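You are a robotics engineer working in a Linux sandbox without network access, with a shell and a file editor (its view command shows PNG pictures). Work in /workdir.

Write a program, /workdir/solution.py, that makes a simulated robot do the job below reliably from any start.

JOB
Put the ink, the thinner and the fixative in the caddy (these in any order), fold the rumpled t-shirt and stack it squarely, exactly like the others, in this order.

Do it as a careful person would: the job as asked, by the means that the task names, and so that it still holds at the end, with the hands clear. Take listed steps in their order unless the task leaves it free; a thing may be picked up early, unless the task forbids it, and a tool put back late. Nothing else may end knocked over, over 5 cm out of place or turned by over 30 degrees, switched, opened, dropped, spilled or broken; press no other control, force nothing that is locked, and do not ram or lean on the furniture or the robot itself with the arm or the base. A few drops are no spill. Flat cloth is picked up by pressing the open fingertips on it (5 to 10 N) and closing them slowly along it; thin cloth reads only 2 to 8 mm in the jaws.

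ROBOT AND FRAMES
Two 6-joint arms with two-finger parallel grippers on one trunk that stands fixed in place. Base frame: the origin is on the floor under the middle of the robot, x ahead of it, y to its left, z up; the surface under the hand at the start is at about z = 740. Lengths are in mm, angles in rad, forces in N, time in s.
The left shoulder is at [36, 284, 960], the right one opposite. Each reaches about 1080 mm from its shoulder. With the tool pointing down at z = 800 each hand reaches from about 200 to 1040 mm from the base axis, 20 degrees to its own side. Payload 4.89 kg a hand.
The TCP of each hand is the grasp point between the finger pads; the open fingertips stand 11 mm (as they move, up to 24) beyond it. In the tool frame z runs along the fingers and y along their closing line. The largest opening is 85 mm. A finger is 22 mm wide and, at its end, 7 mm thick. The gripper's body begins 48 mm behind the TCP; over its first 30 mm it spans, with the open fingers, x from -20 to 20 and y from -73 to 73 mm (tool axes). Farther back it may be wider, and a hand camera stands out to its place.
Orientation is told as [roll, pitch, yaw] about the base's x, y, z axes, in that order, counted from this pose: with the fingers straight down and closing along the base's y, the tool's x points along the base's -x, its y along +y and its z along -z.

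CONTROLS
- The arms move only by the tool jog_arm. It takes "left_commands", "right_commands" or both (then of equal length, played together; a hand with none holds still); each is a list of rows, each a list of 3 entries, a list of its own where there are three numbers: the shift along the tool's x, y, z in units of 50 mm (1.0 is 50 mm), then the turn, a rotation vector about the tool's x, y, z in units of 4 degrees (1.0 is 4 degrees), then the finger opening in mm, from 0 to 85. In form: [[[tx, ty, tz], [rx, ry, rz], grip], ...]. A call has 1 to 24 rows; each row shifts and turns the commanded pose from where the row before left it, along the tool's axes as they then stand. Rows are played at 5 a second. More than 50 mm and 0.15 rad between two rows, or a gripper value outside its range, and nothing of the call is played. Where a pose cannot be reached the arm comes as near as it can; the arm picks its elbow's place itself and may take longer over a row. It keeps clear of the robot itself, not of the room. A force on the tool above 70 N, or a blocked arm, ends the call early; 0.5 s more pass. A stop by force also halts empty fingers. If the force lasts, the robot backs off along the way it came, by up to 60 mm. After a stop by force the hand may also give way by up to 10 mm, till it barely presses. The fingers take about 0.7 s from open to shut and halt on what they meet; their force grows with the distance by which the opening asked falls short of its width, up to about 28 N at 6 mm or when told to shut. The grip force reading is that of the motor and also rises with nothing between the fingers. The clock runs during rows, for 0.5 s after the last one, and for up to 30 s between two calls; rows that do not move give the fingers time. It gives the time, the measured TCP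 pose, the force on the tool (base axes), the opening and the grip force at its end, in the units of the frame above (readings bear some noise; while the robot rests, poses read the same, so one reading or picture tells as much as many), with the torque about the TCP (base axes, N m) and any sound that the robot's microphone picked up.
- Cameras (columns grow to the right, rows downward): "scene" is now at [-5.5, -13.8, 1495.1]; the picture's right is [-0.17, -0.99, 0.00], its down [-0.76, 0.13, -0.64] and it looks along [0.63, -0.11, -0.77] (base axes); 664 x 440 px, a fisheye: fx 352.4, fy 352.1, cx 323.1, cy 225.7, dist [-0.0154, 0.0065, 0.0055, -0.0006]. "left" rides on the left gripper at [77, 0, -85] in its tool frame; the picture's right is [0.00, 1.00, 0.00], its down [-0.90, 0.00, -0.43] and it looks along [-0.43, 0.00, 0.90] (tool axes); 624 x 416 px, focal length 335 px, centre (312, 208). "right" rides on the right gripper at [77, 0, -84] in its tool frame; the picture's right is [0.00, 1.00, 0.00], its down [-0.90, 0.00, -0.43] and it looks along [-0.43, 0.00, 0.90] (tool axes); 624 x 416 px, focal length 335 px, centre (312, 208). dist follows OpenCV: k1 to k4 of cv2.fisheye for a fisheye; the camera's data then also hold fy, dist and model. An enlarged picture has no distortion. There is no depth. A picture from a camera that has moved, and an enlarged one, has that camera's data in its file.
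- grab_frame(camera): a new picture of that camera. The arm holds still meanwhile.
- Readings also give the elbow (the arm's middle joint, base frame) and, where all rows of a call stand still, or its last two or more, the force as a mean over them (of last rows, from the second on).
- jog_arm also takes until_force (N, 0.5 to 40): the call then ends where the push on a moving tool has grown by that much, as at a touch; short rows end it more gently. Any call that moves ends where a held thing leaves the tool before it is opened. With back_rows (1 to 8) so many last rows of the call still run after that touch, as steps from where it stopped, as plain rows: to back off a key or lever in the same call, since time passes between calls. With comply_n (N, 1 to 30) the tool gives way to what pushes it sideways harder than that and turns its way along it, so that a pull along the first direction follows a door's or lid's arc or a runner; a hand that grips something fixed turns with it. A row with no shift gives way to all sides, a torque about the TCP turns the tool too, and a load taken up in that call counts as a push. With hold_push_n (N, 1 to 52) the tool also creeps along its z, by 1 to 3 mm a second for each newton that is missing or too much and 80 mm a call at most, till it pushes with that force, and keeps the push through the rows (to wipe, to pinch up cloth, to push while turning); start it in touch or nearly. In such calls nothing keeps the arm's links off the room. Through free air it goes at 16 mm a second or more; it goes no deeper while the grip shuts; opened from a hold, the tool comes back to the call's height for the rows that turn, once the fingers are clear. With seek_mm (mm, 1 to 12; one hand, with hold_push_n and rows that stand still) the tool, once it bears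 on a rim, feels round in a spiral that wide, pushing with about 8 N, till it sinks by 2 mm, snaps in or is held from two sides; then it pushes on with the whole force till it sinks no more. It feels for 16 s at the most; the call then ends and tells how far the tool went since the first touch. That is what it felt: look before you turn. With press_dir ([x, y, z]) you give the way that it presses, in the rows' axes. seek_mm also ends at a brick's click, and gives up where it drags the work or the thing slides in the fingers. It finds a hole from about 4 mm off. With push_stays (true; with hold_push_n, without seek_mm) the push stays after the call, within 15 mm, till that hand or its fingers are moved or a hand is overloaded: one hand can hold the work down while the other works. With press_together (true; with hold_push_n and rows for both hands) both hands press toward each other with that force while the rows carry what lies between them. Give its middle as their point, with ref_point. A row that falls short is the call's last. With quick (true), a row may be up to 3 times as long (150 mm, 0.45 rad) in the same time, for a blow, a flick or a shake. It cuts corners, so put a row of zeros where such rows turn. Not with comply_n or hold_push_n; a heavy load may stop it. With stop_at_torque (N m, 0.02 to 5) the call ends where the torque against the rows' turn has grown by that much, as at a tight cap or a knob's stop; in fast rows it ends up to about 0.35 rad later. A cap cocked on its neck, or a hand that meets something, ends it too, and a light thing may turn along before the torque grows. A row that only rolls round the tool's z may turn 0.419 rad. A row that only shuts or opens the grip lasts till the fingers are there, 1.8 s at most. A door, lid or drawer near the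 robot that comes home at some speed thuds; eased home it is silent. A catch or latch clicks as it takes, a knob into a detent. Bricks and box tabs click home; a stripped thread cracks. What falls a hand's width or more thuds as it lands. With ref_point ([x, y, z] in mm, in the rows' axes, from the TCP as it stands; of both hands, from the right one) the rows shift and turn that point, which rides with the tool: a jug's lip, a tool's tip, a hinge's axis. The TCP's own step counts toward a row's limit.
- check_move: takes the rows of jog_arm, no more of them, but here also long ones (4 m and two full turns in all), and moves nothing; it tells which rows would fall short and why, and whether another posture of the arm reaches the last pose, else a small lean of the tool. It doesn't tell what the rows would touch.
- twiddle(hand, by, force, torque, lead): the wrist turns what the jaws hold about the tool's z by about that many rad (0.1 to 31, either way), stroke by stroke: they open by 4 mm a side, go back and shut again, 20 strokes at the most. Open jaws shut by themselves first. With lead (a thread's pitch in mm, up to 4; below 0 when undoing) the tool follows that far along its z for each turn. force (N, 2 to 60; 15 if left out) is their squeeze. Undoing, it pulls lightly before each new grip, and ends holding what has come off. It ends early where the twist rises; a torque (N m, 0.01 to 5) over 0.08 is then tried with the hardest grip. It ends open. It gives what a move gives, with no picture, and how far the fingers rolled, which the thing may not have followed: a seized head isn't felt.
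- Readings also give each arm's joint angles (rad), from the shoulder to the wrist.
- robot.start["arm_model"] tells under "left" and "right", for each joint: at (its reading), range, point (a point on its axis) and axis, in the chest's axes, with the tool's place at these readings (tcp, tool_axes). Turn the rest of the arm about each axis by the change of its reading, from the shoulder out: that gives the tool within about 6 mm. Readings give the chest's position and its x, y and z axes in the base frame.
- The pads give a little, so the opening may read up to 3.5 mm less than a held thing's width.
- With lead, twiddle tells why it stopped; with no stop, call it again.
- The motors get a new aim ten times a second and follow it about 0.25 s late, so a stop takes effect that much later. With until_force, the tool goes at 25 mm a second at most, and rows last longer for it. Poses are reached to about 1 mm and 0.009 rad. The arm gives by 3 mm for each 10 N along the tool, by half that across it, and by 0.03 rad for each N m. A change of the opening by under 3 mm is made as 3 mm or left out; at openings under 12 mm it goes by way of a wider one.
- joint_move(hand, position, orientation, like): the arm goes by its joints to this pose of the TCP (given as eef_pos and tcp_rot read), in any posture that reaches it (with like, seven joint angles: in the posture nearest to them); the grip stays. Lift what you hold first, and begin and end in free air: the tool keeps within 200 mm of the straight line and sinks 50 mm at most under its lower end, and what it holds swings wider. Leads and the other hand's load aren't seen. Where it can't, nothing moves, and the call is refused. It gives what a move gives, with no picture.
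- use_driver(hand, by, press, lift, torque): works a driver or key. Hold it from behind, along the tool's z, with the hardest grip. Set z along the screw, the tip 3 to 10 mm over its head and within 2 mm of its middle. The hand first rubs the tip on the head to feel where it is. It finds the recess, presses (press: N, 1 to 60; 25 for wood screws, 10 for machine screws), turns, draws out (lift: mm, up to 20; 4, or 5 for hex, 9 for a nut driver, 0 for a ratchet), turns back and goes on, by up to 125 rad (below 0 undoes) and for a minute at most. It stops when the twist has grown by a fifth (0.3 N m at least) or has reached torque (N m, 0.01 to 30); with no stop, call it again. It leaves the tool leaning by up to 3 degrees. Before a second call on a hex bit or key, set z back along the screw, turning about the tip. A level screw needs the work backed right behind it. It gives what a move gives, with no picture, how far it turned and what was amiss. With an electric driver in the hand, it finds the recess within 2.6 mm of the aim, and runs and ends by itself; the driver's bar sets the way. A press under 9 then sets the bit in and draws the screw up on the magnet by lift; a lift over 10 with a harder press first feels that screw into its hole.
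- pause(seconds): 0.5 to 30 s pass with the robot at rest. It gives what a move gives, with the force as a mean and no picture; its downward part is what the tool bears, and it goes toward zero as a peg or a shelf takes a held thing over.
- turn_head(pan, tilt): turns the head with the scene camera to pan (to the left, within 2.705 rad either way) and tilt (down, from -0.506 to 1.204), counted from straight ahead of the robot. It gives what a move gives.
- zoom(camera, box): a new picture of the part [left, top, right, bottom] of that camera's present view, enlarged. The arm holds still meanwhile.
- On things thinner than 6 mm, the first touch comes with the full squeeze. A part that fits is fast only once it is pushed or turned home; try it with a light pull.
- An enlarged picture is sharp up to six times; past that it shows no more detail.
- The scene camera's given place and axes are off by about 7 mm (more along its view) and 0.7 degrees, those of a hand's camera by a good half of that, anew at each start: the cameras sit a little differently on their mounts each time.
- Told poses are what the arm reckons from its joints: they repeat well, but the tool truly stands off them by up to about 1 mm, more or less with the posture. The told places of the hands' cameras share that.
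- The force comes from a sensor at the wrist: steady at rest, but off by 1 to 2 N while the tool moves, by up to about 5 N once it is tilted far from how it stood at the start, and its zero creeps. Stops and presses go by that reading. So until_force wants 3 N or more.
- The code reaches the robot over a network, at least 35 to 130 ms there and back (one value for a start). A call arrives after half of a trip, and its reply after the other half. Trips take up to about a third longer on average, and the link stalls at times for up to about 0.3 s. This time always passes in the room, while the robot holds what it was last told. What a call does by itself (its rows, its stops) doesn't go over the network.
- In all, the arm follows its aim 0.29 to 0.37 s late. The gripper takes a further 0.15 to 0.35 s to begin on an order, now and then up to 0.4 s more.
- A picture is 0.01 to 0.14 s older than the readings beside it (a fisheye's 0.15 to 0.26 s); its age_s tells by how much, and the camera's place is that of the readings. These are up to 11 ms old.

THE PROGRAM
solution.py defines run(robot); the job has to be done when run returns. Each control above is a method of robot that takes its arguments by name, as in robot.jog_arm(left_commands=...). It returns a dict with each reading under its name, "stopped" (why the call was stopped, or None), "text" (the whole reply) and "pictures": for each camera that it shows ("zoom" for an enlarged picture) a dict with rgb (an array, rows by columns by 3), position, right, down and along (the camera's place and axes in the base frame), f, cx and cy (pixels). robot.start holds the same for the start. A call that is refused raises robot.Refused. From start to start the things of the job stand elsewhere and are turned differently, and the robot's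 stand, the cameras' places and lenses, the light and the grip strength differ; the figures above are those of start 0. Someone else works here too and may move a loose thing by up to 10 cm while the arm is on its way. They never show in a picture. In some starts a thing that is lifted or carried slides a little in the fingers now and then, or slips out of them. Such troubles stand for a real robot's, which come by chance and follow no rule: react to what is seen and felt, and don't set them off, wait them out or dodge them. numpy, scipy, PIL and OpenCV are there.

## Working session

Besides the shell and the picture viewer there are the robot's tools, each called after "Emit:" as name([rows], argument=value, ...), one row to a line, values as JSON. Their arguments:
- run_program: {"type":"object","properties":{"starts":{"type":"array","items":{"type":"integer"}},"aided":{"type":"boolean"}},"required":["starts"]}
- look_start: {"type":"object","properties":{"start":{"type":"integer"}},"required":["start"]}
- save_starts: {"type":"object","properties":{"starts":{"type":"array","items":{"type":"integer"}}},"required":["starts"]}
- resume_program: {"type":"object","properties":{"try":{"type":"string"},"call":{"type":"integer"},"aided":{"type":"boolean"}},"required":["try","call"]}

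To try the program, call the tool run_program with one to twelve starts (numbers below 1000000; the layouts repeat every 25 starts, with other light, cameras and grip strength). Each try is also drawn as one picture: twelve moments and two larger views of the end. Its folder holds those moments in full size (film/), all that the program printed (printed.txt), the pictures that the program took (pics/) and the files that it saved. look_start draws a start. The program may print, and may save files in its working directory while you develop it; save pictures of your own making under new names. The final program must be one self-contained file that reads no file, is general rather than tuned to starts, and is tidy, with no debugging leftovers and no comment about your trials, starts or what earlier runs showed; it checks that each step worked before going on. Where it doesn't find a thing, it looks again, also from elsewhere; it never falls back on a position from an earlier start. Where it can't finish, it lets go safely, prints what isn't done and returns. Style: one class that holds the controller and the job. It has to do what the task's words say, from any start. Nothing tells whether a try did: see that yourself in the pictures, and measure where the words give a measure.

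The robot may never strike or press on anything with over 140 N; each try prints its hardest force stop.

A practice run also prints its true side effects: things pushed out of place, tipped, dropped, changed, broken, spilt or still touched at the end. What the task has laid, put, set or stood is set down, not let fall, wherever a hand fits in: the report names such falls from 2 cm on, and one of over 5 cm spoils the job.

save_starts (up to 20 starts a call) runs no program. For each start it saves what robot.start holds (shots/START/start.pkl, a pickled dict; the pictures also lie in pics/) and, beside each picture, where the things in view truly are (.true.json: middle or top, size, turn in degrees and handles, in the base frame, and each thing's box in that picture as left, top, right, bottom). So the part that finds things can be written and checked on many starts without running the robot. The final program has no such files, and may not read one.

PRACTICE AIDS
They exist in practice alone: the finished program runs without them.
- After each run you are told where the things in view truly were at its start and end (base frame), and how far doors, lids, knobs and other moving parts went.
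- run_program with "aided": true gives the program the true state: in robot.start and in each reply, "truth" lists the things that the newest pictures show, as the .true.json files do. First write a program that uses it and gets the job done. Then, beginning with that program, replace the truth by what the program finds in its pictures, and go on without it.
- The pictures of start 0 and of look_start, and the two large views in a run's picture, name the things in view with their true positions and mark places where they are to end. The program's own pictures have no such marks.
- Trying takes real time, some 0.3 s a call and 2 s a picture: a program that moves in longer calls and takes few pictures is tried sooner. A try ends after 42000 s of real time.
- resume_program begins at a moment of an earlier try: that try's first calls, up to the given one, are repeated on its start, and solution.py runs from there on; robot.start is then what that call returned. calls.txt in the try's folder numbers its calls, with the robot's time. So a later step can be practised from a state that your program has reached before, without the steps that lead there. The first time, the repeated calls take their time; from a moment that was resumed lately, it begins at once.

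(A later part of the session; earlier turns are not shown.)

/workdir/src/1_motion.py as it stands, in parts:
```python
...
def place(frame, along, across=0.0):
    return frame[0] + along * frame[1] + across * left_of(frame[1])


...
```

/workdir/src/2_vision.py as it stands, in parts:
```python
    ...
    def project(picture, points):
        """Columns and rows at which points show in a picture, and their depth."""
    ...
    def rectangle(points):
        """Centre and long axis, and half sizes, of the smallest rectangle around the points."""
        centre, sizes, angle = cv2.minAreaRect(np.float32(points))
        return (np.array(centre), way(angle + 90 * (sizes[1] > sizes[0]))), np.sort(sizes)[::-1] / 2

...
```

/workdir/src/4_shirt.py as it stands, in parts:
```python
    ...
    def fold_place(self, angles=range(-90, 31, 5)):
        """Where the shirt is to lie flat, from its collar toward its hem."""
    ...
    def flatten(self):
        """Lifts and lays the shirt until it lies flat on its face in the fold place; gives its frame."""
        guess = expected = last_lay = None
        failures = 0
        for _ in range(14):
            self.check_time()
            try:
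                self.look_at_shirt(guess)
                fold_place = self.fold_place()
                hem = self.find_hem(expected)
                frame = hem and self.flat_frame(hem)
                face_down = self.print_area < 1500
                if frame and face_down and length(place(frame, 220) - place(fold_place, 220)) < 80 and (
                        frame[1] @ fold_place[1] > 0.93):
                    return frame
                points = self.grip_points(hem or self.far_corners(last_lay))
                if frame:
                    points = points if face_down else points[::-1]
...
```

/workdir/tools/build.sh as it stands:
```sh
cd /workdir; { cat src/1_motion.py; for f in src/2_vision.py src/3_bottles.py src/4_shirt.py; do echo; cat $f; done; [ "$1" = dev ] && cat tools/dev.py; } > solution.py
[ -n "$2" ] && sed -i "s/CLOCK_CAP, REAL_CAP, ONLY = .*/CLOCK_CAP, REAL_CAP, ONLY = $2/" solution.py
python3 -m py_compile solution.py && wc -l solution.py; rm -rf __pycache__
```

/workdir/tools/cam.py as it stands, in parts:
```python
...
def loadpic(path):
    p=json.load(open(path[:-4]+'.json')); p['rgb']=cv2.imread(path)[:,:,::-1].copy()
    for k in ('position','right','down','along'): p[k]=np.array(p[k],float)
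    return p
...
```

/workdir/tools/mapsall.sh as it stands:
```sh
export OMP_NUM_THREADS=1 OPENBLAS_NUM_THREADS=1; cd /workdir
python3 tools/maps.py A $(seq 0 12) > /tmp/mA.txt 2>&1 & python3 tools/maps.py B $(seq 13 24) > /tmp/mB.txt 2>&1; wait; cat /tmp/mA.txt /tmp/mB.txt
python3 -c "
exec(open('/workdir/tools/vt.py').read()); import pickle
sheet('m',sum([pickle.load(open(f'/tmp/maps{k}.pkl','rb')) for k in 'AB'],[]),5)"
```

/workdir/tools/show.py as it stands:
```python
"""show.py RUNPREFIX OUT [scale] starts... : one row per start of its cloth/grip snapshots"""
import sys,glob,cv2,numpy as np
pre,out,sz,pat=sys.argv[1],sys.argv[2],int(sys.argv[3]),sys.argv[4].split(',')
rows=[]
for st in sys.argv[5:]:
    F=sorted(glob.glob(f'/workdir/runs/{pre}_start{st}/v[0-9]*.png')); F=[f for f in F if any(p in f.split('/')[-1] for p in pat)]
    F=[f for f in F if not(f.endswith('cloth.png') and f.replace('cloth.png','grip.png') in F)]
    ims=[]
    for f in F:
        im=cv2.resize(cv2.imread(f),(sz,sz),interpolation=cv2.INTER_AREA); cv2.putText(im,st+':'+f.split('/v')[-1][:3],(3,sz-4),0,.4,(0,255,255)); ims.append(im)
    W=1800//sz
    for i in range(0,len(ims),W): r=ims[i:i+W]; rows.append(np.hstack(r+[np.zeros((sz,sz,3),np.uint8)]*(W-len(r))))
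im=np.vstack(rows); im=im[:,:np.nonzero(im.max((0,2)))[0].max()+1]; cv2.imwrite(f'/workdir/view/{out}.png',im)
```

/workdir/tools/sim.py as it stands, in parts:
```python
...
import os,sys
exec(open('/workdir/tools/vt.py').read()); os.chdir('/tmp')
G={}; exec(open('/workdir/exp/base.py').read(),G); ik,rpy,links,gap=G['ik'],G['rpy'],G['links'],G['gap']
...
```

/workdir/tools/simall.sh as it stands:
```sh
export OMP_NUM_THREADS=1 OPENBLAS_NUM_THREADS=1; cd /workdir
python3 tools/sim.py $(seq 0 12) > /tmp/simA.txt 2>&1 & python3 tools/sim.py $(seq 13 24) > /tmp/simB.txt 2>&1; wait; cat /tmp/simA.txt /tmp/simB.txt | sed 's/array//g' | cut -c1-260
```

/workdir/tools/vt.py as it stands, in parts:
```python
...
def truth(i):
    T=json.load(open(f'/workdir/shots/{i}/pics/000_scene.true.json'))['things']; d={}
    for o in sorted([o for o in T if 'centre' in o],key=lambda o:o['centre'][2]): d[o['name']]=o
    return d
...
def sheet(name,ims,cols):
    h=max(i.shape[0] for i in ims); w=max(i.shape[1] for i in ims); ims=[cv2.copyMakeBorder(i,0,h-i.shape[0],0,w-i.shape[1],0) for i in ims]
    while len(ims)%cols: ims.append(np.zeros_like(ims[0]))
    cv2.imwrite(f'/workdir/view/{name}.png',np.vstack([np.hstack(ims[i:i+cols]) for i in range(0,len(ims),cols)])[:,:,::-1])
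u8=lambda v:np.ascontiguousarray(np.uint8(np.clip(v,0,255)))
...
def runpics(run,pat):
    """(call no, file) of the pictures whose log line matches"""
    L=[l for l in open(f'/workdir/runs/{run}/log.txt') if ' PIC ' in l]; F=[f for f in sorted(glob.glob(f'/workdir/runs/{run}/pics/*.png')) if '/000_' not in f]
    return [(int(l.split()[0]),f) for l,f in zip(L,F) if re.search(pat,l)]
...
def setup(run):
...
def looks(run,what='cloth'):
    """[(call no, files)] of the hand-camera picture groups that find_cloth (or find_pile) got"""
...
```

View /workdir/view/m.png

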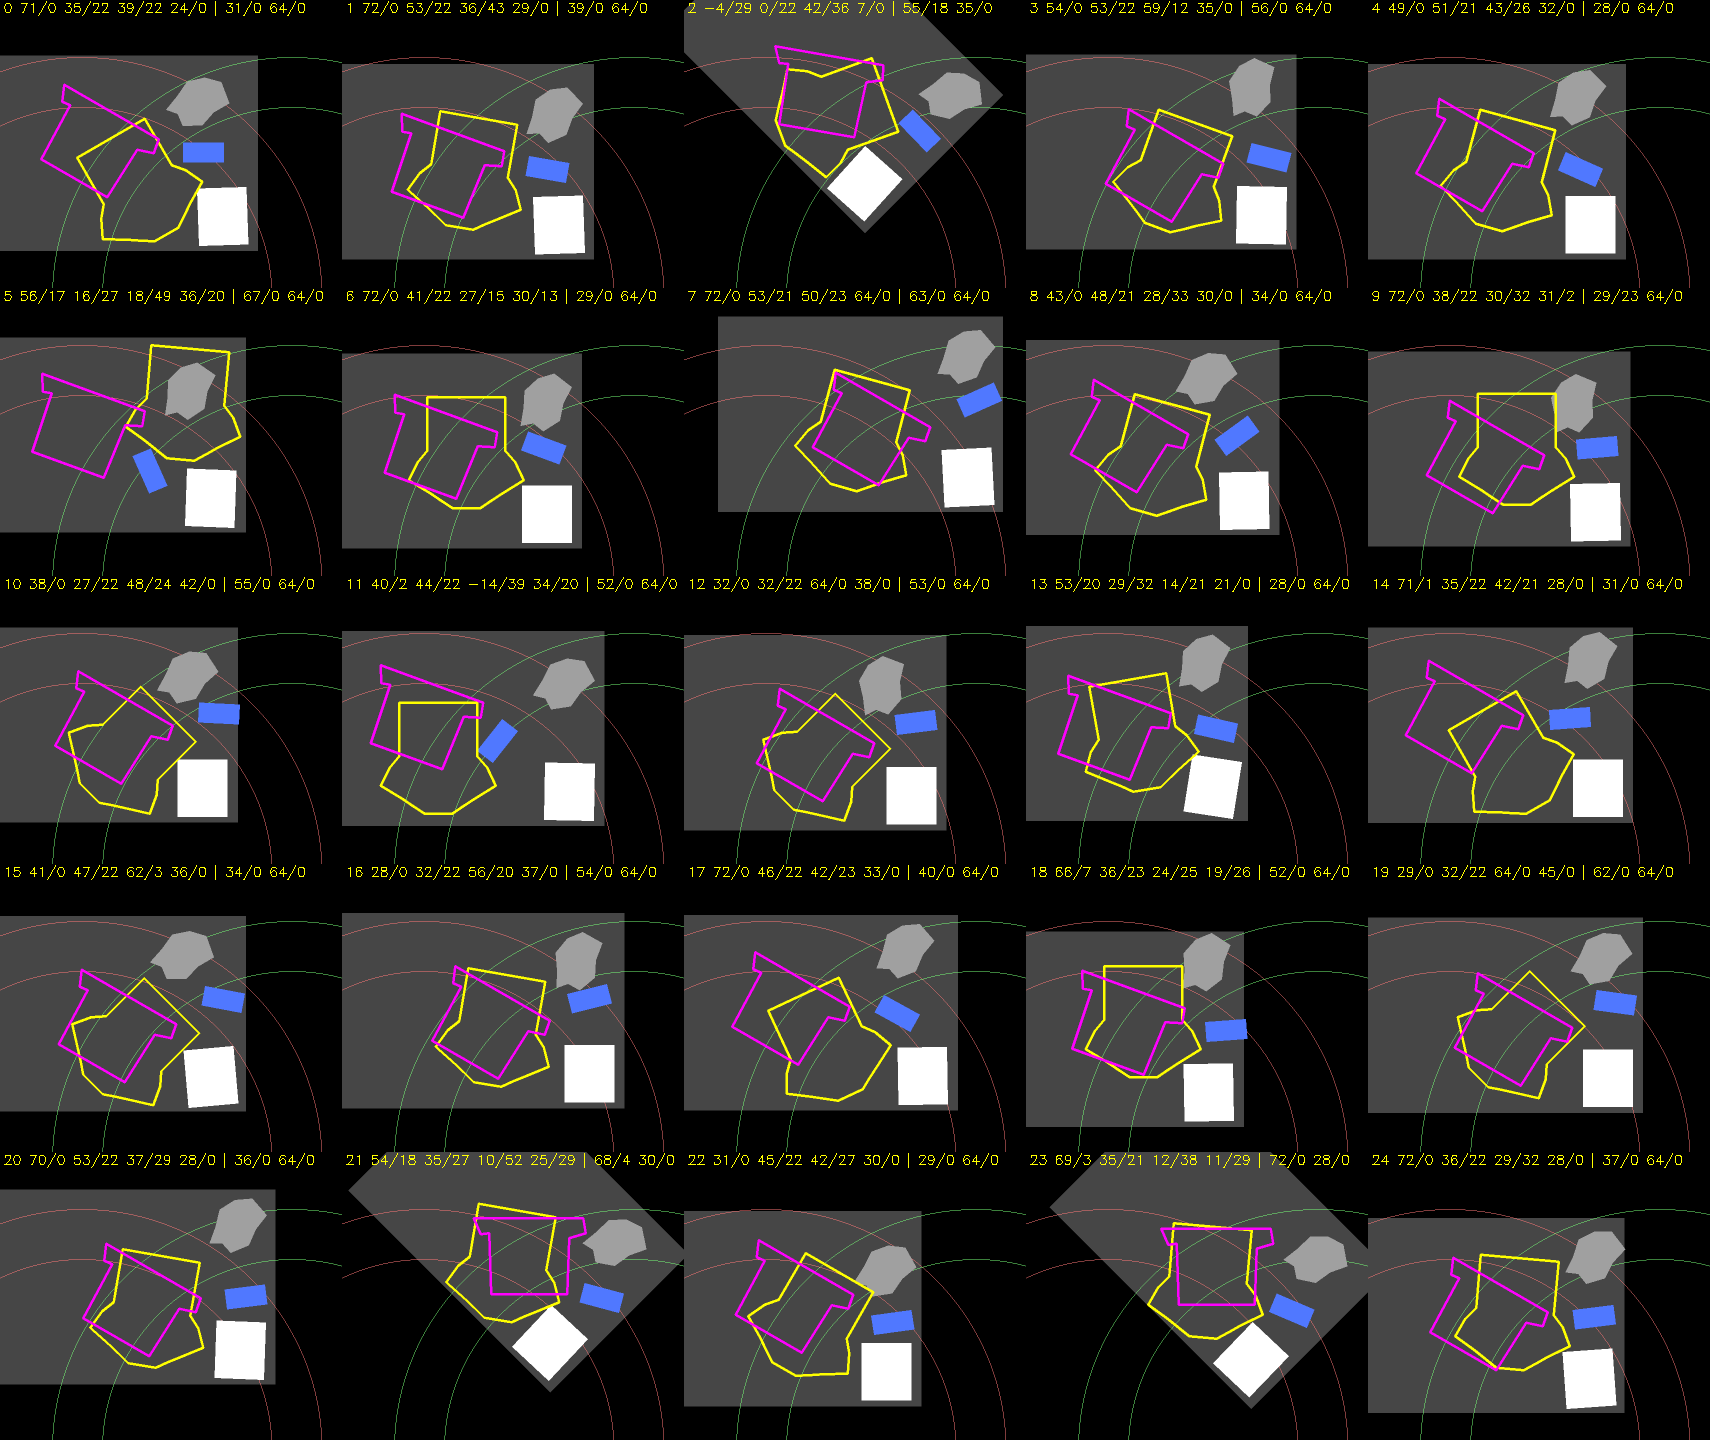

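```bash
cd /workdir && python3 - <<'E'
s=open('src/4_shirt.py').read()
s=s.replace("""        failures = 0
        for _ in range(14):""","""        failures = 0
        best_place = self.fold_place()
        for _ in range(14):""").replace("""                fold_place = self.fold_place()
                hem =""","""                fold_place = best_place
                hem =""")
open('src/4_shirt.py','w').write(s)
E
time bash tools/simall.sh
```

```text
0 done calls 115 pics 34 clock 258.2 held 61 gap 10 lean 26 cpu 13 lay1 (([788., 307.]), -30) lay2 (([683., 297.]), 30) bot [-1.0, 48.0, -51.0] [-99.    0.3]
      worst ('fold_side/look_at_shirt/survey/travel/move', 2, 24, [([422., 220., 915.]), ([651., 318., 870.])])
1 done calls 114 pics 34 clock 255.0 held 59 gap 39 lean 44 cpu 15 lay1 (([704., 307.]), -20) lay2 (([762., 205.]), -10) bot [-51.0, -1.0, 49.0] [-98.1  -0.2]
    gaps [107, 107, 159, 167, 158, 114, 21, 4, 6, 69, 68] [[65, 158, 158, 158, 158, 158, 158, 158, 158, 74, 50], [17, 116, 158, 158, 158, 158, 158, 158, 158, 27, -8]]
    ['  File "<string>", line 895, in spread', '  File "/workdir/tools/sim.py", line 93, in best_tracks', '           ~~~~~~~~~~~~~~~~~~~^^^^^^^^^^^^^^^^', 'RuntimeError: no room for the hands'] sleeves
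Not done: the t-shirt is not folded and stacked ().
2 sleeves calls 67 pics 22 clock 139.4 held 20 gap 272 lean 19 cpu 13 lay1 (([998., 112.]), 0) lay2 None bot [51.0, -49.0, 1.0] None
3 done calls 112 pics 34 clock 237.6 held 60 gap 50 lean 22 cpu 12 lay1 (([689., 168.]), -30) lay2 (([767.,  99.]), -15) bot [-1.0, -51.0, 49.0] [-98.1  -0.2]
4 done calls 112 pics 34 clock 240.4 held 59 gap 30 lean 29 cpu 15 lay1 (([731., 280.]), -30) lay2 (([753., 155.]), -15) bot [49.0, -1.0, -51.0] [-99.3  -0.2]
   plan folding room 10 unwound [0, 64] 
    ['  File "<string>", line 1158, in fold_and_stack', '  File "<string>", line 1086, in fold_side', '  File "<string>", line 754, in pinch', 'RuntimeError: no smooth way for the arm'] folding
Not done: the t-shirt is not folded and stacked ().
5 folding calls 83 pics 25 clock 192.0 held 37 gap 34 lean 24 cpu 12 lay1 (([816., 377.]), -20) lay2 (([990., -10.]), -5) bot [1.0, 51.0, -49.0] None
   plan heap room 12 unwound [0, 0] 
6 done calls 114 pics 34 clock 254.4 held 59 gap 16 lean 22 cpu 13 lay1 (([732., 337.]), -20) lay2 (([797., 251.]), 0) bot [-51.0, -1.0, 49.0] [-98.3   1. ]
      worst ('fold_and_stack/fold_sides/fold_side/carry/move', 2, 13, [([807., 368., 774.]), ([486., 403., 811.])])
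7 done calls 123 pics 37 clock 253.4 held 64 gap 51 lean 26 cpu 11 lay1 (([787., -42.]), -30) lay2 (([865.,   1.]), -15) bot [-1.0, 49.0, -51.0] [-97.4  -0.3]
8 done calls 112 pics 34 clock 240.8 held 59 gap 34 lean 37 cpu 15 lay1 (([760., 294.]), -30) lay2 (([767., 169.]), -15) bot [-51.0, -1.0, 49.0] [-98.5  -0.1]
9 done calls 114 pics 34 clock 249.6 held 59 gap 35 lean 37 cpu 11 lay1 (([675., 211.]), -30) lay2 (([811., 155.]), 0) bot [-1.0, 49.0, -51.0] [-98.    1.8]
   plan folding room 36 unwound [0, 26] 
10 done calls 114 pics 34 clock 249.6 held 60 gap 23 lean 22 cpu 11 lay1 (([746., 252.]), -30) lay2 (([685., 104.]), -45) bot [48.0, -51.0, -2.0] [-97.5  -0.1]
    gaps [173, 174, 151, 120, 92, 60, 59] [[65, 104, 134, 146, 138, 114, 79], [-48, -48, -48, -48, -48, 13, 11]]
    ['  File "<string>", line 1086, in fold_side', '  File "/workdir/tools/sim.py", line 93, in best_tracks', '           ~~~~~~~~~~~~~~~~~~~^^^^^^^^^^^^^^^^', 'RuntimeError: no room for the hands'] folding
Not done: the t-shirt is not folded and stacked ().
11 folding calls 80 pics 25 clock 178.4 held 37 gap 43 lean 23 cpu 11 lay1 (([802., 393.]), -20) lay2 (([726., 363.]), 0) bot [-50.0, 50.0, 0.0] None
   plan folding room 28 unwound [0, 25] 
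12 done calls 114 pics 34 clock 242.0 held 61 gap 43 lean 22 cpu 9 lay1 (([676., 183.]), -30) lay2 (([657.,  48.]), -45) bot [49.0, -51.0, -1.0] [-99.7   0. ]
    ['Traceback (most recent call last):', '  File "<string>", line 631, in stow'] heap
Not done: the bottles are not all in the caddy ().
13 done calls 101 pics 32 clock 230.0 held 59 gap 9 lean 33 cpu 18 lay1 (([774., 365.]), -20) lay2 (([817., 341.]), 10) bot [1.0, -49.0, 306.0] [-98.4  -0.2]
      worst ('fold_sides/fold_side/grasp/travel/move', 20, 21, [([803., 486., 869.]), ([447., 453., 871.])])
14 done calls 115 pics 34 clock 259.4 held 62 gap 12 lean 25 cpu 13 lay1 (([788., 322.]), -30) lay2 (([696., 283.]), 30) bot [1.0, 51.0, -48.0] [-99.5   0. ]
      worst ('fold_side/look_at_shirt/survey/travel/move', 1, 24, [([436., 186., 905.]), ([666., 305., 870.])])
   plan folding room 46 unwound [0, 25] 
15 done calls 114 pics 34 clock 251.4 held 61 gap 30 lean 22 cpu 12 lay1 (([704., 238.]), -30) lay2 (([671.,  76.]), -45) bot [-51.0, 49.0, -1.0] [-98.2   0. ]
   plan heap room 13 unwound [0, 0] 
16 done calls 113 pics 34 clock 238.6 held 61 gap 64 lean 23 cpu 12 lay1 (([718., 113.]), -30) lay2 (([790.,  95.]), -10) bot [49.0, -51.0, -1.0] [-99.   -0.9]
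17 done calls 114 pics 34 clock 255.6 held 61 gap 24 lean 27 cpu 13 lay1 (([774., 282.]), -30) lay2 (([714., 267.]), 25) bot [-51.0, -1.0, 49.0] [-99.8   1.2]
   plan folding room 11 unwound [0, 0] 
18 done calls 112 pics 34 clock 249.0 held 58 gap 11 lean 33 cpu 21 lay1 (([732., 337.]), -20) lay2 (([808., 271.]), -5) bot [-5.0, -55.0, 45.0] [-98.1  -0.1]
      worst ('fold_sides/fold_side/grasp/travel/move', 20, 21, [([830., 417., 869.]), ([469., 443., 871.])])
19 done calls 113 pics 34 clock 238.4 held 62 gap 72 lean 22 cpu 10 lay1 (([690., 140.]), -30) lay2 (([698.,   5.]), -45) bot [49.0, -1.0, -51.0] [-97.5  -0. ]
20 done calls 113 pics 34 clock 237.6 held 61 gap 71 lean 33 cpu 13 lay1 (([760., 140.]), -30) lay2 (([818., 107.]), -10) bot [49.0, -1.0, -51.0] [-97.5  -0.7]
    ['Traceback (most recent call last):', '  File "<string>", line 631, in stow'] heap
Not done: the bottles are not all in the caddy ().
   plan flat room 13 unwound [0, 0] 
    ['Traceback (most recent call last):', '  File "<string>", line 951, in look_at_shirt'] done
Not done: the t-shirt is not folded and stacked ().
21 done calls 74 pics 27 clock 155.2 held 49 gap 29 lean 38 cpu 15 lay1 (([970.,   0.]), 0) lay2 (([1013.,   52.]), -10) bot [49.0, -259.0, -353.0] [276.3 167.3]
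22 done calls 112 pics 34 clock 243.0 held 59 gap 58 lean 29 cpu 21 lay1 (([774., 267.]), -30) lay2 (([728., 169.]), -25) bot [49.0, -51.0, -1.0] [-98.1   0. ]
23 done calls 124 pics 37 clock 256.4 held 63 gap 25 lean 41 cpu 19 lay1 (([942.,   0.]), 0) lay2 (([937., -41.]), -15) bot [-1.0, -52.0, 49.0] [-96.8  -0.2]
24 done calls 114 pics 34 clock 245.4 held 59 gap 37 lean 36 cpu 10 lay1 (([704., 224.]), -30) lay2 (([808., 146.]), -5) bot [49.0, -51.0, -1.0] [-97.8  -0.5]
real	2m57.732s
user	5m29.276s
sys	0m8.371s
```

```bash
cd /workdir; bash tools/build.sh dev '520, 6600, None'; cp solution.py runs/sol_011.py
```

```text
1291 solution.py
```

Emit:
run_program(starts=[75,76,78,79,81,82,84,85,88,91,97,98], aided=true)

```text
start 75: the program ran to its end; ended at 522 s after 339 calls; force stops 0; side effects: none; picture: runs/011_start75/film.png
truly, at the start (base frame, mm): ink middle [442.0, 17.0, 777.0], turned -4.0 degrees; paint caddy top [640.0, -65.0, 744.0], turned -90.0 degrees; thinner middle [560.0, -52.0, 777.0], turned 120.0 degrees; fixative middle [455.0, 106.0, 777.0], turned 37.0 degrees; painted t-shirt middle [839.0, -41.0, 772.0], its own corners (two of the hem, then the upper outer ends) [[765.0, -13.0, 741.0], [835.0, -34.0, 741.0], [845.0, -151.0, 741.0], [820.0, 52.0, 741.0]], the middle of its top edge [907.0, -95.0, 745.0], 21% lying open; folded white t-shirt middle [384.0, -141.0, 771.0], turned -88.0 degrees; caddy middle [640.0, -65.0, 757.0], turned -90.0 degrees; folded white t-shirt middle [394.0, -137.0, 750.0], turned -91.0 degrees
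truly, at the end (base frame, mm): ink middle [642.0, -64.0, 781.0], turned -5.0 degrees; paint caddy top [640.0, -65.0, 744.0], turned -90.0 degrees; thinner middle [641.0, -115.0, 781.0], turned 117.0 degrees; fixative middle [640.0, -14.0, 781.0], turned 37.0 degrees; painted t-shirt middle [642.0, 212.0, 748.0], its own corners (two of the hem, then the upper outer ends) [[428.0, 227.0, 752.0], [597.0, 33.0, 743.0], [740.0, 26.0, 748.0], [581.0, 462.0, 743.0]], the middle of its top edge [592.0, 210.0, 741.0], 60% lying open
cut
end 522 3869

start 76: the program ran to its end; ended at 478 s after 249 calls; force stops 0; side effects: shirt is still touched; picture: runs/011_start76/film.png
truly, at the start (base frame, mm): ink middle [388.0, 90.0, 777.0], turned -57.0 degrees; paint caddy top [572.0, -72.0, 744.0], turned -100.0 degrees; thinner middle [455.0, 101.0, 777.0], turned -138.0 degrees; fixative middle [676.0, 97.0, 777.0], turned -46.0 degrees; painted t-shirt middle [788.0, -95.0, 772.0], its own corners (two of the hem, then the upper outer ends) [[709.0, -98.0, 741.0], [782.0, -92.0, 741.0], [836.0, -195.0, 741.0], [735.0, -17.0, 741.0]], the middle of its top edge [871.0, -119.0, 745.0], 21% lying open; caddy middle [572.0, -72.0, 757.0], turned -100.0 degrees
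truly, at the end (base frame, mm): ink middle [582.0, -21.0, 781.0], turned -56.0 degrees; paint caddy top [572.0, -72.0, 744.0], turned -100.0 degrees; thinner middle [574.0, -74.0, 781.0], turned -93.0 degrees; fixative middle [564.0, -120.0, 781.0], turned -47.0 degrees; painted t-shirt middle [446.0, 435.0, 753.0], its own corners (two of the hem, then the upper outer ends) [[475.0, 572.0, 742.0], [544.0, 656.0, 744.0], [385.0, 513.0, 748.0], [454.0, 239.0, 742.0]], the middle of its top edge [352.0, 293.0, 751.0], 40% lying open; folded white t-shirt middle [360.0, -112.0, 750.0], turned -90.0 degrees; folded white t-shirt middle [350.0, -117.0, 771.0], turned -88.0 degrees; caddy middle [572.0, -72.0, 757.0], turned -100.0 degrees
cut
end 478 6664

start 78: the program ran to its end; ended at 294 s after 154 calls; force stops 0; side effects: none; picture: runs/011_start78/film.png
truly, at the start (base frame, mm): ink middle [571.0, 30.0, 777.0], turned -72.0 degrees; paint caddy top [619.0, -221.0, 744.0], turned -104.0 degrees; thinner middle [668.0, 99.0, 777.0], turned 52.0 degrees; fixative middle [712.0, -48.0, 777.0], turned -167.0 degrees; painted t-shirt middle [895.0, -152.0, 772.0], its own corners (two of the hem, then the upper outer ends) [[822.0, -184.0, 741.0], [887.0, -151.0, 741.0], [976.0, -227.0, 741.0], [816.0, -100.0, 741.0]], the middle of its top edge [981.0, -143.0, 745.0], 20% lying open; caddy middle [619.0, -221.0, 757.0], turned -104.0 degrees; folded white t-shirt middle [389.0, -192.0, 771.0], turned -91.0 degrees; folded white t-shirt middle [399.0, -190.0, 750.0], turned -94.0 degrees
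truly, at the end (base frame, mm): ink middle [616.0, -221.0, 781.0], turned -72.0 degrees; paint caddy top [619.0, -221.0, 744.0], turned -104.0 degrees; thinner middle [628.0, -173.0, 781.0], turned 51.0 degrees; fixative middle [604.0, -271.0, 781.0], turned -168.0 degrees; painted t-shirt middle [354.0, -196.0, 800.0], its own corners (two of the hem, then the upper outer ends) [[456.0, -129.0, 789.0], [419.0, -211.0, 786.0], [375.0, -165.0, 813.0], [382.0, -213.0, 809.0]], the middle of its top edge [464.0, -204.0, 783.0], 25% lying open; folded white t-shirt middle [389.0, -192.0, 771.0], turned -91.0 degrees; folded white t-shirt middle [399.0, -190.0, 750.0], turned -94.0 degrees
end 294 4900

start 79: the program ran to its end; ended at 304 s after 153 calls; force stops 0; side effects: none; picture: runs/011_start79/film.png
truly, at the start (base frame, mm): ink middle [530.0, 29.0, 777.0], turned -180.0 degrees; paint caddy top [572.0, -100.0, 744.0], turned -114.0 degrees; thinner middle [681.0, 31.0, 777.0], turned -38.0 degrees; fixative middle [508.0, 90.0, 777.0], turned -139.0 degrees; painted t-shirt middle [857.0, -84.0, 772.0], its own corners (two of the hem, then the upper outer ends) [[778.0, -88.0, 741.0], [850.0, -81.0, 741.0], [906.0, -184.0, 741.0], [803.0, -7.0, 741.0]], the middle of its top edge [941.0, -108.0, 745.0], 21% lying open; caddy middle [572.0, -100.0, 757.0], turned -114.0 degrees; folded white t-shirt middle [350.0, -141.0, 771.0], turned -90.0 degrees
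truly, at the end (base frame, mm): ink middle [551.0, -145.0, 781.0], turned 149.0 degrees; paint caddy top [572.0, -100.0, 744.0], turned -114.0 degrees; thinner middle [572.0, -99.0, 781.0], turned -37.0 degrees; fixative middle [591.0, -57.0, 781.0], turned -139.0 degrees; painted t-shirt middle [329.0, -143.0, 797.0], its own corners (two of the hem, then the upper outer ends) [[404.0, -64.0, 784.0], [411.0, -183.0, 794.0], [328.0, -104.0, 810.0], [354.0, -166.0, 805.0]], the middle of its top edge [436.0, -177.0, 783.0], 27% lying open
end 304 5049

start 81: the program ran to its end; ended at 330 s after 156 calls; force stops 0; side effects: none; picture: runs/011_start81/film.png
truly, at the start (base frame, mm): ink middle [744.0, 202.0, 777.0], turned 30.0 degrees; paint caddy top [610.0, -57.0, 744.0], turned -110.0 degrees; thinner middle [440.0, 124.0, 777.0], turned -155.0 degrees; fixative middle [592.0, 133.0, 777.0], turned -118.0 degrees; painted t-shirt middle [788.0, -60.0, 772.0], its own corners (two of the hem, then the upper outer ends) [[710.0, -76.0, 741.0], [780.0, -58.0, 741.0], [851.0, -151.0, 741.0], [722.0, 8.0, 741.0]], the middle of its top edge [874.0, -71.0, 745.0], 21% lying open; caddy middle [610.0, -57.0, 757.0], turned -110.0 degrees
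truly, at the end (base frame, mm): ink middle [632.0, -8.0, 781.0], turned 29.0 degrees; paint caddy top [610.0, -57.0, 744.0], turned -110.0 degrees; thinner middle [614.0, -55.0, 781.0], turned -156.0 degrees; fixative middle [598.0, -104.0, 781.0], turned -118.0 degrees; painted t-shirt middle [330.0, -70.0, 799.0], its own corners (two of the hem, then the upper outer ends) [[431.0, -50.0, 786.0], [396.0, -80.0, 785.0], [347.0, -52.0, 813.0], [348.0, -102.0, 801.0]], the middle of its top edge [452.0, -59.0, 783.0], 23% lying open
end 330 5054

start 82: the program ran to its end; ended at 323 s after 167 calls; force stops 0; side effects: none; picture: runs/011_start82/film.png
truly, at the start (base frame, mm): ink middle [862.0, -173.0, 777.0], turned -167.0 degrees; paint caddy top [802.0, -431.0, 744.0], turned -66.0 degrees; thinner middle [674.0, -201.0, 777.0], turned -98.0 degrees; fixative middle [741.0, -113.0, 777.0], turned 41.0 degrees; painted t-shirt middle [973.0, -375.0, 772.0], its own corners (two of the hem, then the upper outer ends) [[894.0, -372.0, 741.0], [967.0, -370.0, 741.0], [1014.0, -477.0, 741.0], [925.0, -293.0, 741.0]], the middle of its top edge [1054.0, -404.0, 745.0], 20% lying open; folded white t-shirt middle [492.0, -386.0, 771.0], turned -87.0 degrees; folded white t-shirt middle [502.0, -380.0, 750.0], turned -90.0 degrees; caddy middle [802.0, -431.0, 757.0], turned -66.0 degrees
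truly, at the end (base frame, mm): ink middle [823.0, -472.0, 781.0], turned -168.0 degrees; paint caddy top [802.0, -431.0, 744.0], turned -66.0 degrees; thinner middle [802.0, -428.0, 781.0], turned -98.0 degrees; fixative middle [781.0, -381.0, 781.0], turned 40.0 degrees; painted t-shirt middle [449.0, -377.0, 796.0], its own corners (two of the hem, then the upper outer ends) [[558.0, -331.0, 792.0], [543.0, -393.0, 793.0], [505.0, -358.0, 809.0], [484.0, -423.0, 792.0]], the middle of its top edge [557.0, -345.0, 793.0], 25% lying open; folded white t-shirt middle [492.0, -386.0, 771.0], turned -87.0 degrees; folded white t-shirt middle [502.0, -380.0, 750.0], turned -90.0 degrees
end 323 5441

start 84: the program ran to its end; ended at 384 s after 192 calls; force stops 0; side effects: none; picture: runs/011_start84/film.png
truly, at the start (base frame, mm): ink middle [403.0, -5.0, 777.0], turned -111.0 degrees; paint caddy top [611.0, -167.0, 744.0], turned -85.0 degrees; thinner middle [466.0, 9.0, 777.0], turned 33.0 degrees; fixative middle [689.0, 116.0, 777.0], turned -175.0 degrees; painted t-shirt middle [782.0, -73.0, 772.0], its own corners (two of the hem, then the upper outer ends) [[710.0, -107.0, 741.0], [775.0, -72.0, 741.0], [865.0, -147.0, 741.0], [703.0, -22.0, 741.0]], the middle of its top edge [868.0, -63.0, 745.0], 21% lying open; caddy middle [611.0, -167.0, 757.0], turned -85.0 degrees; folded white t-shirt middle [353.0, -160.0, 771.0], turned -89.0 degrees; folded white t-shirt middle [363.0, -156.0, 750.0], turned -91.0 degrees
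truly, at the end (base frame, mm): ink middle [611.0, -164.0, 781.0], turned -111.0 degrees; paint caddy top [611.0, -167.0, 744.0], turned -85.0 degrees; thinner middle [616.0, -214.0, 781.0], turned -44.0 degrees; fixative middle [608.0, -120.0, 781.0], turned -175.0 degrees; painted t-shirt middle [334.0, -161.0, 798.0], its own corners (two of the hem, then the upper outer ends) [[424.0, -98.0, 785.0], [404.0, -198.0, 785.0], [393.0, -166.0, 799.0], [353.0, -184.0, 800.0]], the middle of its top edge [452.0, -172.0, 783.0], 26% lying open; folded white t-shirt middle [353.0, -160.0, 771.0], turned -89.0 degrees
end 384 5203

start 85: the program ran to its end; ended at 337 s after 171 calls; force stops 0; side effects: none; picture: runs/011_start85/film.png
truly, at the start (base frame, mm): ink middle [630.0, 13.0, 777.0], turned 30.0 degrees; paint caddy top [700.0, -126.0, 744.0], turned -93.0 degrees; thinner middle [464.0, 138.0, 777.0], turned 39.0 degrees; fixative middle [675.0, 143.0, 777.0], turned 46.0 degrees; painted t-shirt middle [844.0, 2.0, 772.0], its own corners (two of the hem, then the upper outer ends) [[766.0, 15.0, 741.0], [838.0, 8.0, 741.0], [870.0, -105.0, 741.0], [807.0, 90.0, 741.0]], the middle of its top edge [921.0, -38.0, 745.0], 21% lying open; caddy middle [700.0, -126.0, 757.0], turned -93.0 degrees; folded white t-shirt middle [401.0, -61.0, 771.0], turned -90.0 degrees; folded white t-shirt middle [411.0, -58.0, 750.0], turned -92.0 degrees
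truly, at the end (base frame, mm): ink middle [702.0, -174.0, 781.0], turned 32.0 degrees; paint caddy top [700.0, -126.0, 744.0], turned -93.0 degrees; thinner middle [707.0, -76.0, 781.0], turned 36.0 degrees; fixative middle [704.0, -124.0, 781.0], turned 45.0 degrees; painted t-shirt middle [379.0, -51.0, 798.0], its own corners (two of the hem, then the upper outer ends) [[443.0, 37.0, 778.0], [469.0, -87.0, 788.0], [395.0, -27.0, 809.0], [401.0, -15.0, 804.0]], the middle of its top edge [491.0, -63.0, 783.0], 25% lying open
end 336 5532

start 88: the program ran to its end; ended at 331 s after 153 calls; force stops 0; side effects: none; picture: runs/011_start88/film.png
truly, at the start (base frame, mm): ink middle [548.0, 220.0, 777.0], turned 86.0 degrees; paint caddy top [639.0, -10.0, 744.0], turned 77.0 degrees; thinner middle [637.0, 152.0, 777.0], turned -50.0 degrees; fixative middle [663.0, 298.0, 777.0], turned 149.0 degrees; painted t-shirt middle [897.0, 42.0, 772.0], its own corners (two of the hem, then the upper outer ends) [[819.0, 28.0, 741.0], [890.0, 45.0, 741.0], [958.0, -50.0, 741.0], [833.0, 112.0, 741.0]], the middle of its top edge [983.0, 30.0, 745.0], 20% lying open; caddy middle [639.0, -10.0, 757.0], turned 77.0 degrees; folded white t-shirt middle [407.0, 3.0, 771.0], turned -99.0 degrees; folded white t-shirt middle [417.0, 0.0, 750.0], turned -102.0 degrees
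truly, at the end (base frame, mm): ink middle [644.0, -8.0, 781.0], turned 82.0 degrees; paint caddy top [639.0, -10.0, 744.0], turned 77.0 degrees; thinner middle [633.0, -61.0, 781.0], turned -50.0 degrees; fixative middle [655.0, 38.0, 781.0], turned 150.0 degrees; painted t-shirt middle [388.0, 10.0, 797.0], its own corners (two of the hem, then the upper outer ends) [[498.0, 42.0, 784.0], [479.0, -37.0, 801.0], [420.0, 18.0, 801.0], [405.0, -11.0, 788.0]], the middle of its top edge [492.0, -14.0, 791.0], 24% lying open
end 331 5100

start 91: the program ran to its end; ended at 291 s after 153 calls; force stops 0; side effects: none; picture: runs/011_start91/film.png
truly, at the start (base frame, mm): ink middle [590.0, -92.0, 777.0], turned -157.0 degrees; paint caddy top [711.0, -240.0, 744.0], turned -76.0 degrees; thinner middle [654.0, 135.0, 777.0], turned -123.0 degrees; fixative middle [666.0, -44.0, 777.0], turned 46.0 degrees; painted t-shirt middle [855.0, -191.0, 772.0], its own corners (two of the hem, then the upper outer ends) [[780.0, -216.0, 741.0], [848.0, -189.0, 741.0], [929.0, -274.0, 741.0], [783.0, -131.0, 741.0]], the middle of its top edge [942.0, -191.0, 745.0], 20% lying open; caddy middle [711.0, -240.0, 757.0], turned -76.0 degrees; folded white t-shirt middle [403.0, -210.0, 771.0], turned -89.0 degrees; folded white t-shirt middle [413.0, -206.0, 750.0], turned -91.0 degrees
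truly, at the end (base frame, mm): ink middle [725.0, -285.0, 781.0], turned -127.0 degrees; paint caddy top [711.0, -240.0, 744.0], turned -76.0 degrees; thinner middle [700.0, -189.0, 781.0], turned -125.0 degrees; fixative middle [712.0, -237.0, 781.0], turned 47.0 degrees; painted t-shirt middle [376.0, -196.0, 796.0], its own corners (two of the hem, then the upper outer ends) [[485.0, -159.0, 790.0], [462.0, -246.0, 805.0], [386.0, -178.0, 800.0], [403.0, -239.0, 797.0]], the middle of its top edge [492.0, -185.0, 785.0], 25% lying open; folded white t-shirt middle [403.0, -210.0, 771.0], turned -89.0 degrees; folded white t-shirt middle [413.0, -206.0, 750.0], turned -91.0 degrees
end 291 4798

start 97: the program ran to its end; ended at 342 s after 169 calls; force stops 0; side effects: none; picture: runs/011_start97/film.png
truly, at the start (base frame, mm): ink middle [670.0, -42.0, 777.0], turned 1.0 degrees; paint caddy top [568.0, -85.0, 744.0], turned -82.0 degrees; thinner middle [395.0, 210.0, 777.0], turned -37.0 degrees; fixative middle [613.0, 183.0, 777.0], turned 42.0 degrees; painted t-shirt middle [773.0, -53.0, 772.0], its own corners (two of the hem, then the upper outer ends) [[695.0, -36.0, 741.0], [767.0, -47.0, 741.0], [794.0, -161.0, 741.0], [740.0, 36.0, 741.0]], the middle of its top edge [847.0, -97.0, 745.0], 21% lying open; caddy middle [568.0, -85.0, 757.0], turned -82.0 degrees
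truly, at the end (base frame, mm): ink middle [575.0, -132.0, 781.0], turned 1.0 degrees; paint caddy top [568.0, -85.0, 744.0], turned -82.0 degrees; thinner middle [561.0, -36.0, 781.0], turned -37.0 degrees; fixative middle [568.0, -86.0, 781.0], turned 43.0 degrees; painted t-shirt middle [330.0, -57.0, 796.0], its own corners (two of the hem, then the upper outer ends) [[384.0, 31.0, 791.0], [412.0, -143.0, 785.0], [363.0, -71.0, 790.0], [379.0, -40.0, 785.0]], the middle of its top edge [451.0, -73.0, 783.0], 30% lying open
end 342 5498

start 98: the program ran to its end; ended at 468 s after 231 calls; force stops 0; side effects: shirt is still touched; picture: runs/011_start98/film.png
truly, at the start (base frame, mm): ink middle [642.0, -89.0, 777.0], turned -151.0 degrees; paint caddy top [615.0, -313.0, 744.0], turned -113.0 degrees; thinner middle [861.0, -221.0, 777.0], turned 132.0 degrees; fixative middle [742.0, -217.0, 777.0], turned 124.0 degrees; painted t-shirt middle [820.0, -411.0, 772.0], its own corners (two of the hem, then the upper outer ends) [[752.0, -369.0, 741.0], [816.0, -404.0, 741.0], [803.0, -520.0, 741.0], [819.0, -317.0, 741.0]], the middle of its top edge [875.0, -478.0, 745.0], 21% lying open; folded white t-shirt middle [419.0, -150.0, 771.0], turned -134.0 degrees; folded white t-shirt middle [429.0, -155.0, 750.0], turned -136.0 degrees; caddy middle [615.0, -313.0, 757.0], turned -113.0 degrees
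truly, at the end (base frame, mm): ink middle [614.0, -311.0, 781.0], turned -151.0 degrees; paint caddy top [615.0, -313.0, 744.0], turned -113.0 degrees; thinner middle [635.0, -263.0, 781.0], turned 133.0 degrees; fixative middle [595.0, -356.0, 781.0], turned 123.0 degrees; painted t-shirt middle [402.0, -143.0, 797.0], its own corners (two of the hem, then the upper outer ends) [[498.0, -103.0, 788.0], [374.0, -222.0, 784.0], [396.0, -197.0, 787.0], [454.0, -154.0, 789.0]], the middle of its top edge [493.0, -238.0, 783.0], 28% lying open; folded white t-shirt middle [419.0, -150.0, 771.0], turned -134.0 degrees; folded white t-shirt middle [429.0, -155.0, 750.0], turned -136.0 degrees; caddy middle [615.0, -313.0, 757.0], turned -113.0 degrees
cut
end 468 6642
```

```bash
cd /workdir; cat > tools/ends.py <<'E'
"""ends.py PRE OUT starts : final top view of the stack (big)"""
import sys; exec(open('/workdir/tools/vt.py').read())
pre,out=sys.argv[1:3]; ims=[]
for st in sys.argv[3:]:
    run=f'{pre}_start{st}'; L=looks(run,'pile')
    F=sorted(glob.glob(f'/workdir/runs/{run}/pics/*.png')); f=L[-1][1][0]; p=loadpic(f); T=truth(int(st)%25)
    j,_=setup(run); fr=j.pile[0]; s=0.7; a=np.arange(165,-165,-s); b=np.arange(150,-150,-s)
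    P=place(fr,a[:,None,None],b[None,:,None]); c,r,_=j.project(p,np.dstack([P,np.full(P.shape[:2],792)]))
    im=u8(cv2.remap(np.float32(p['rgb']),c,r,cv2.INTER_CUBIC)); h=j.pile[1]
    cv2.rectangle(im,(int((150-h[1])/s),int((165-h[0])/s)),(int((150+h[1])/s),int((165+h[0])/s)),(0,255,0),1); cv2.putText(im,st,(3,14),0,.5,(255,255,0)); ims.append(im)
sheet(out,ims,4)
E
python3 tools/ends.py 011 e 78 79 81 82 84 85 88 91 97; python3 tools/show.py 011 s 225 cloth,grip 78 79 81 82 88 91
```

```text
(no output)
```

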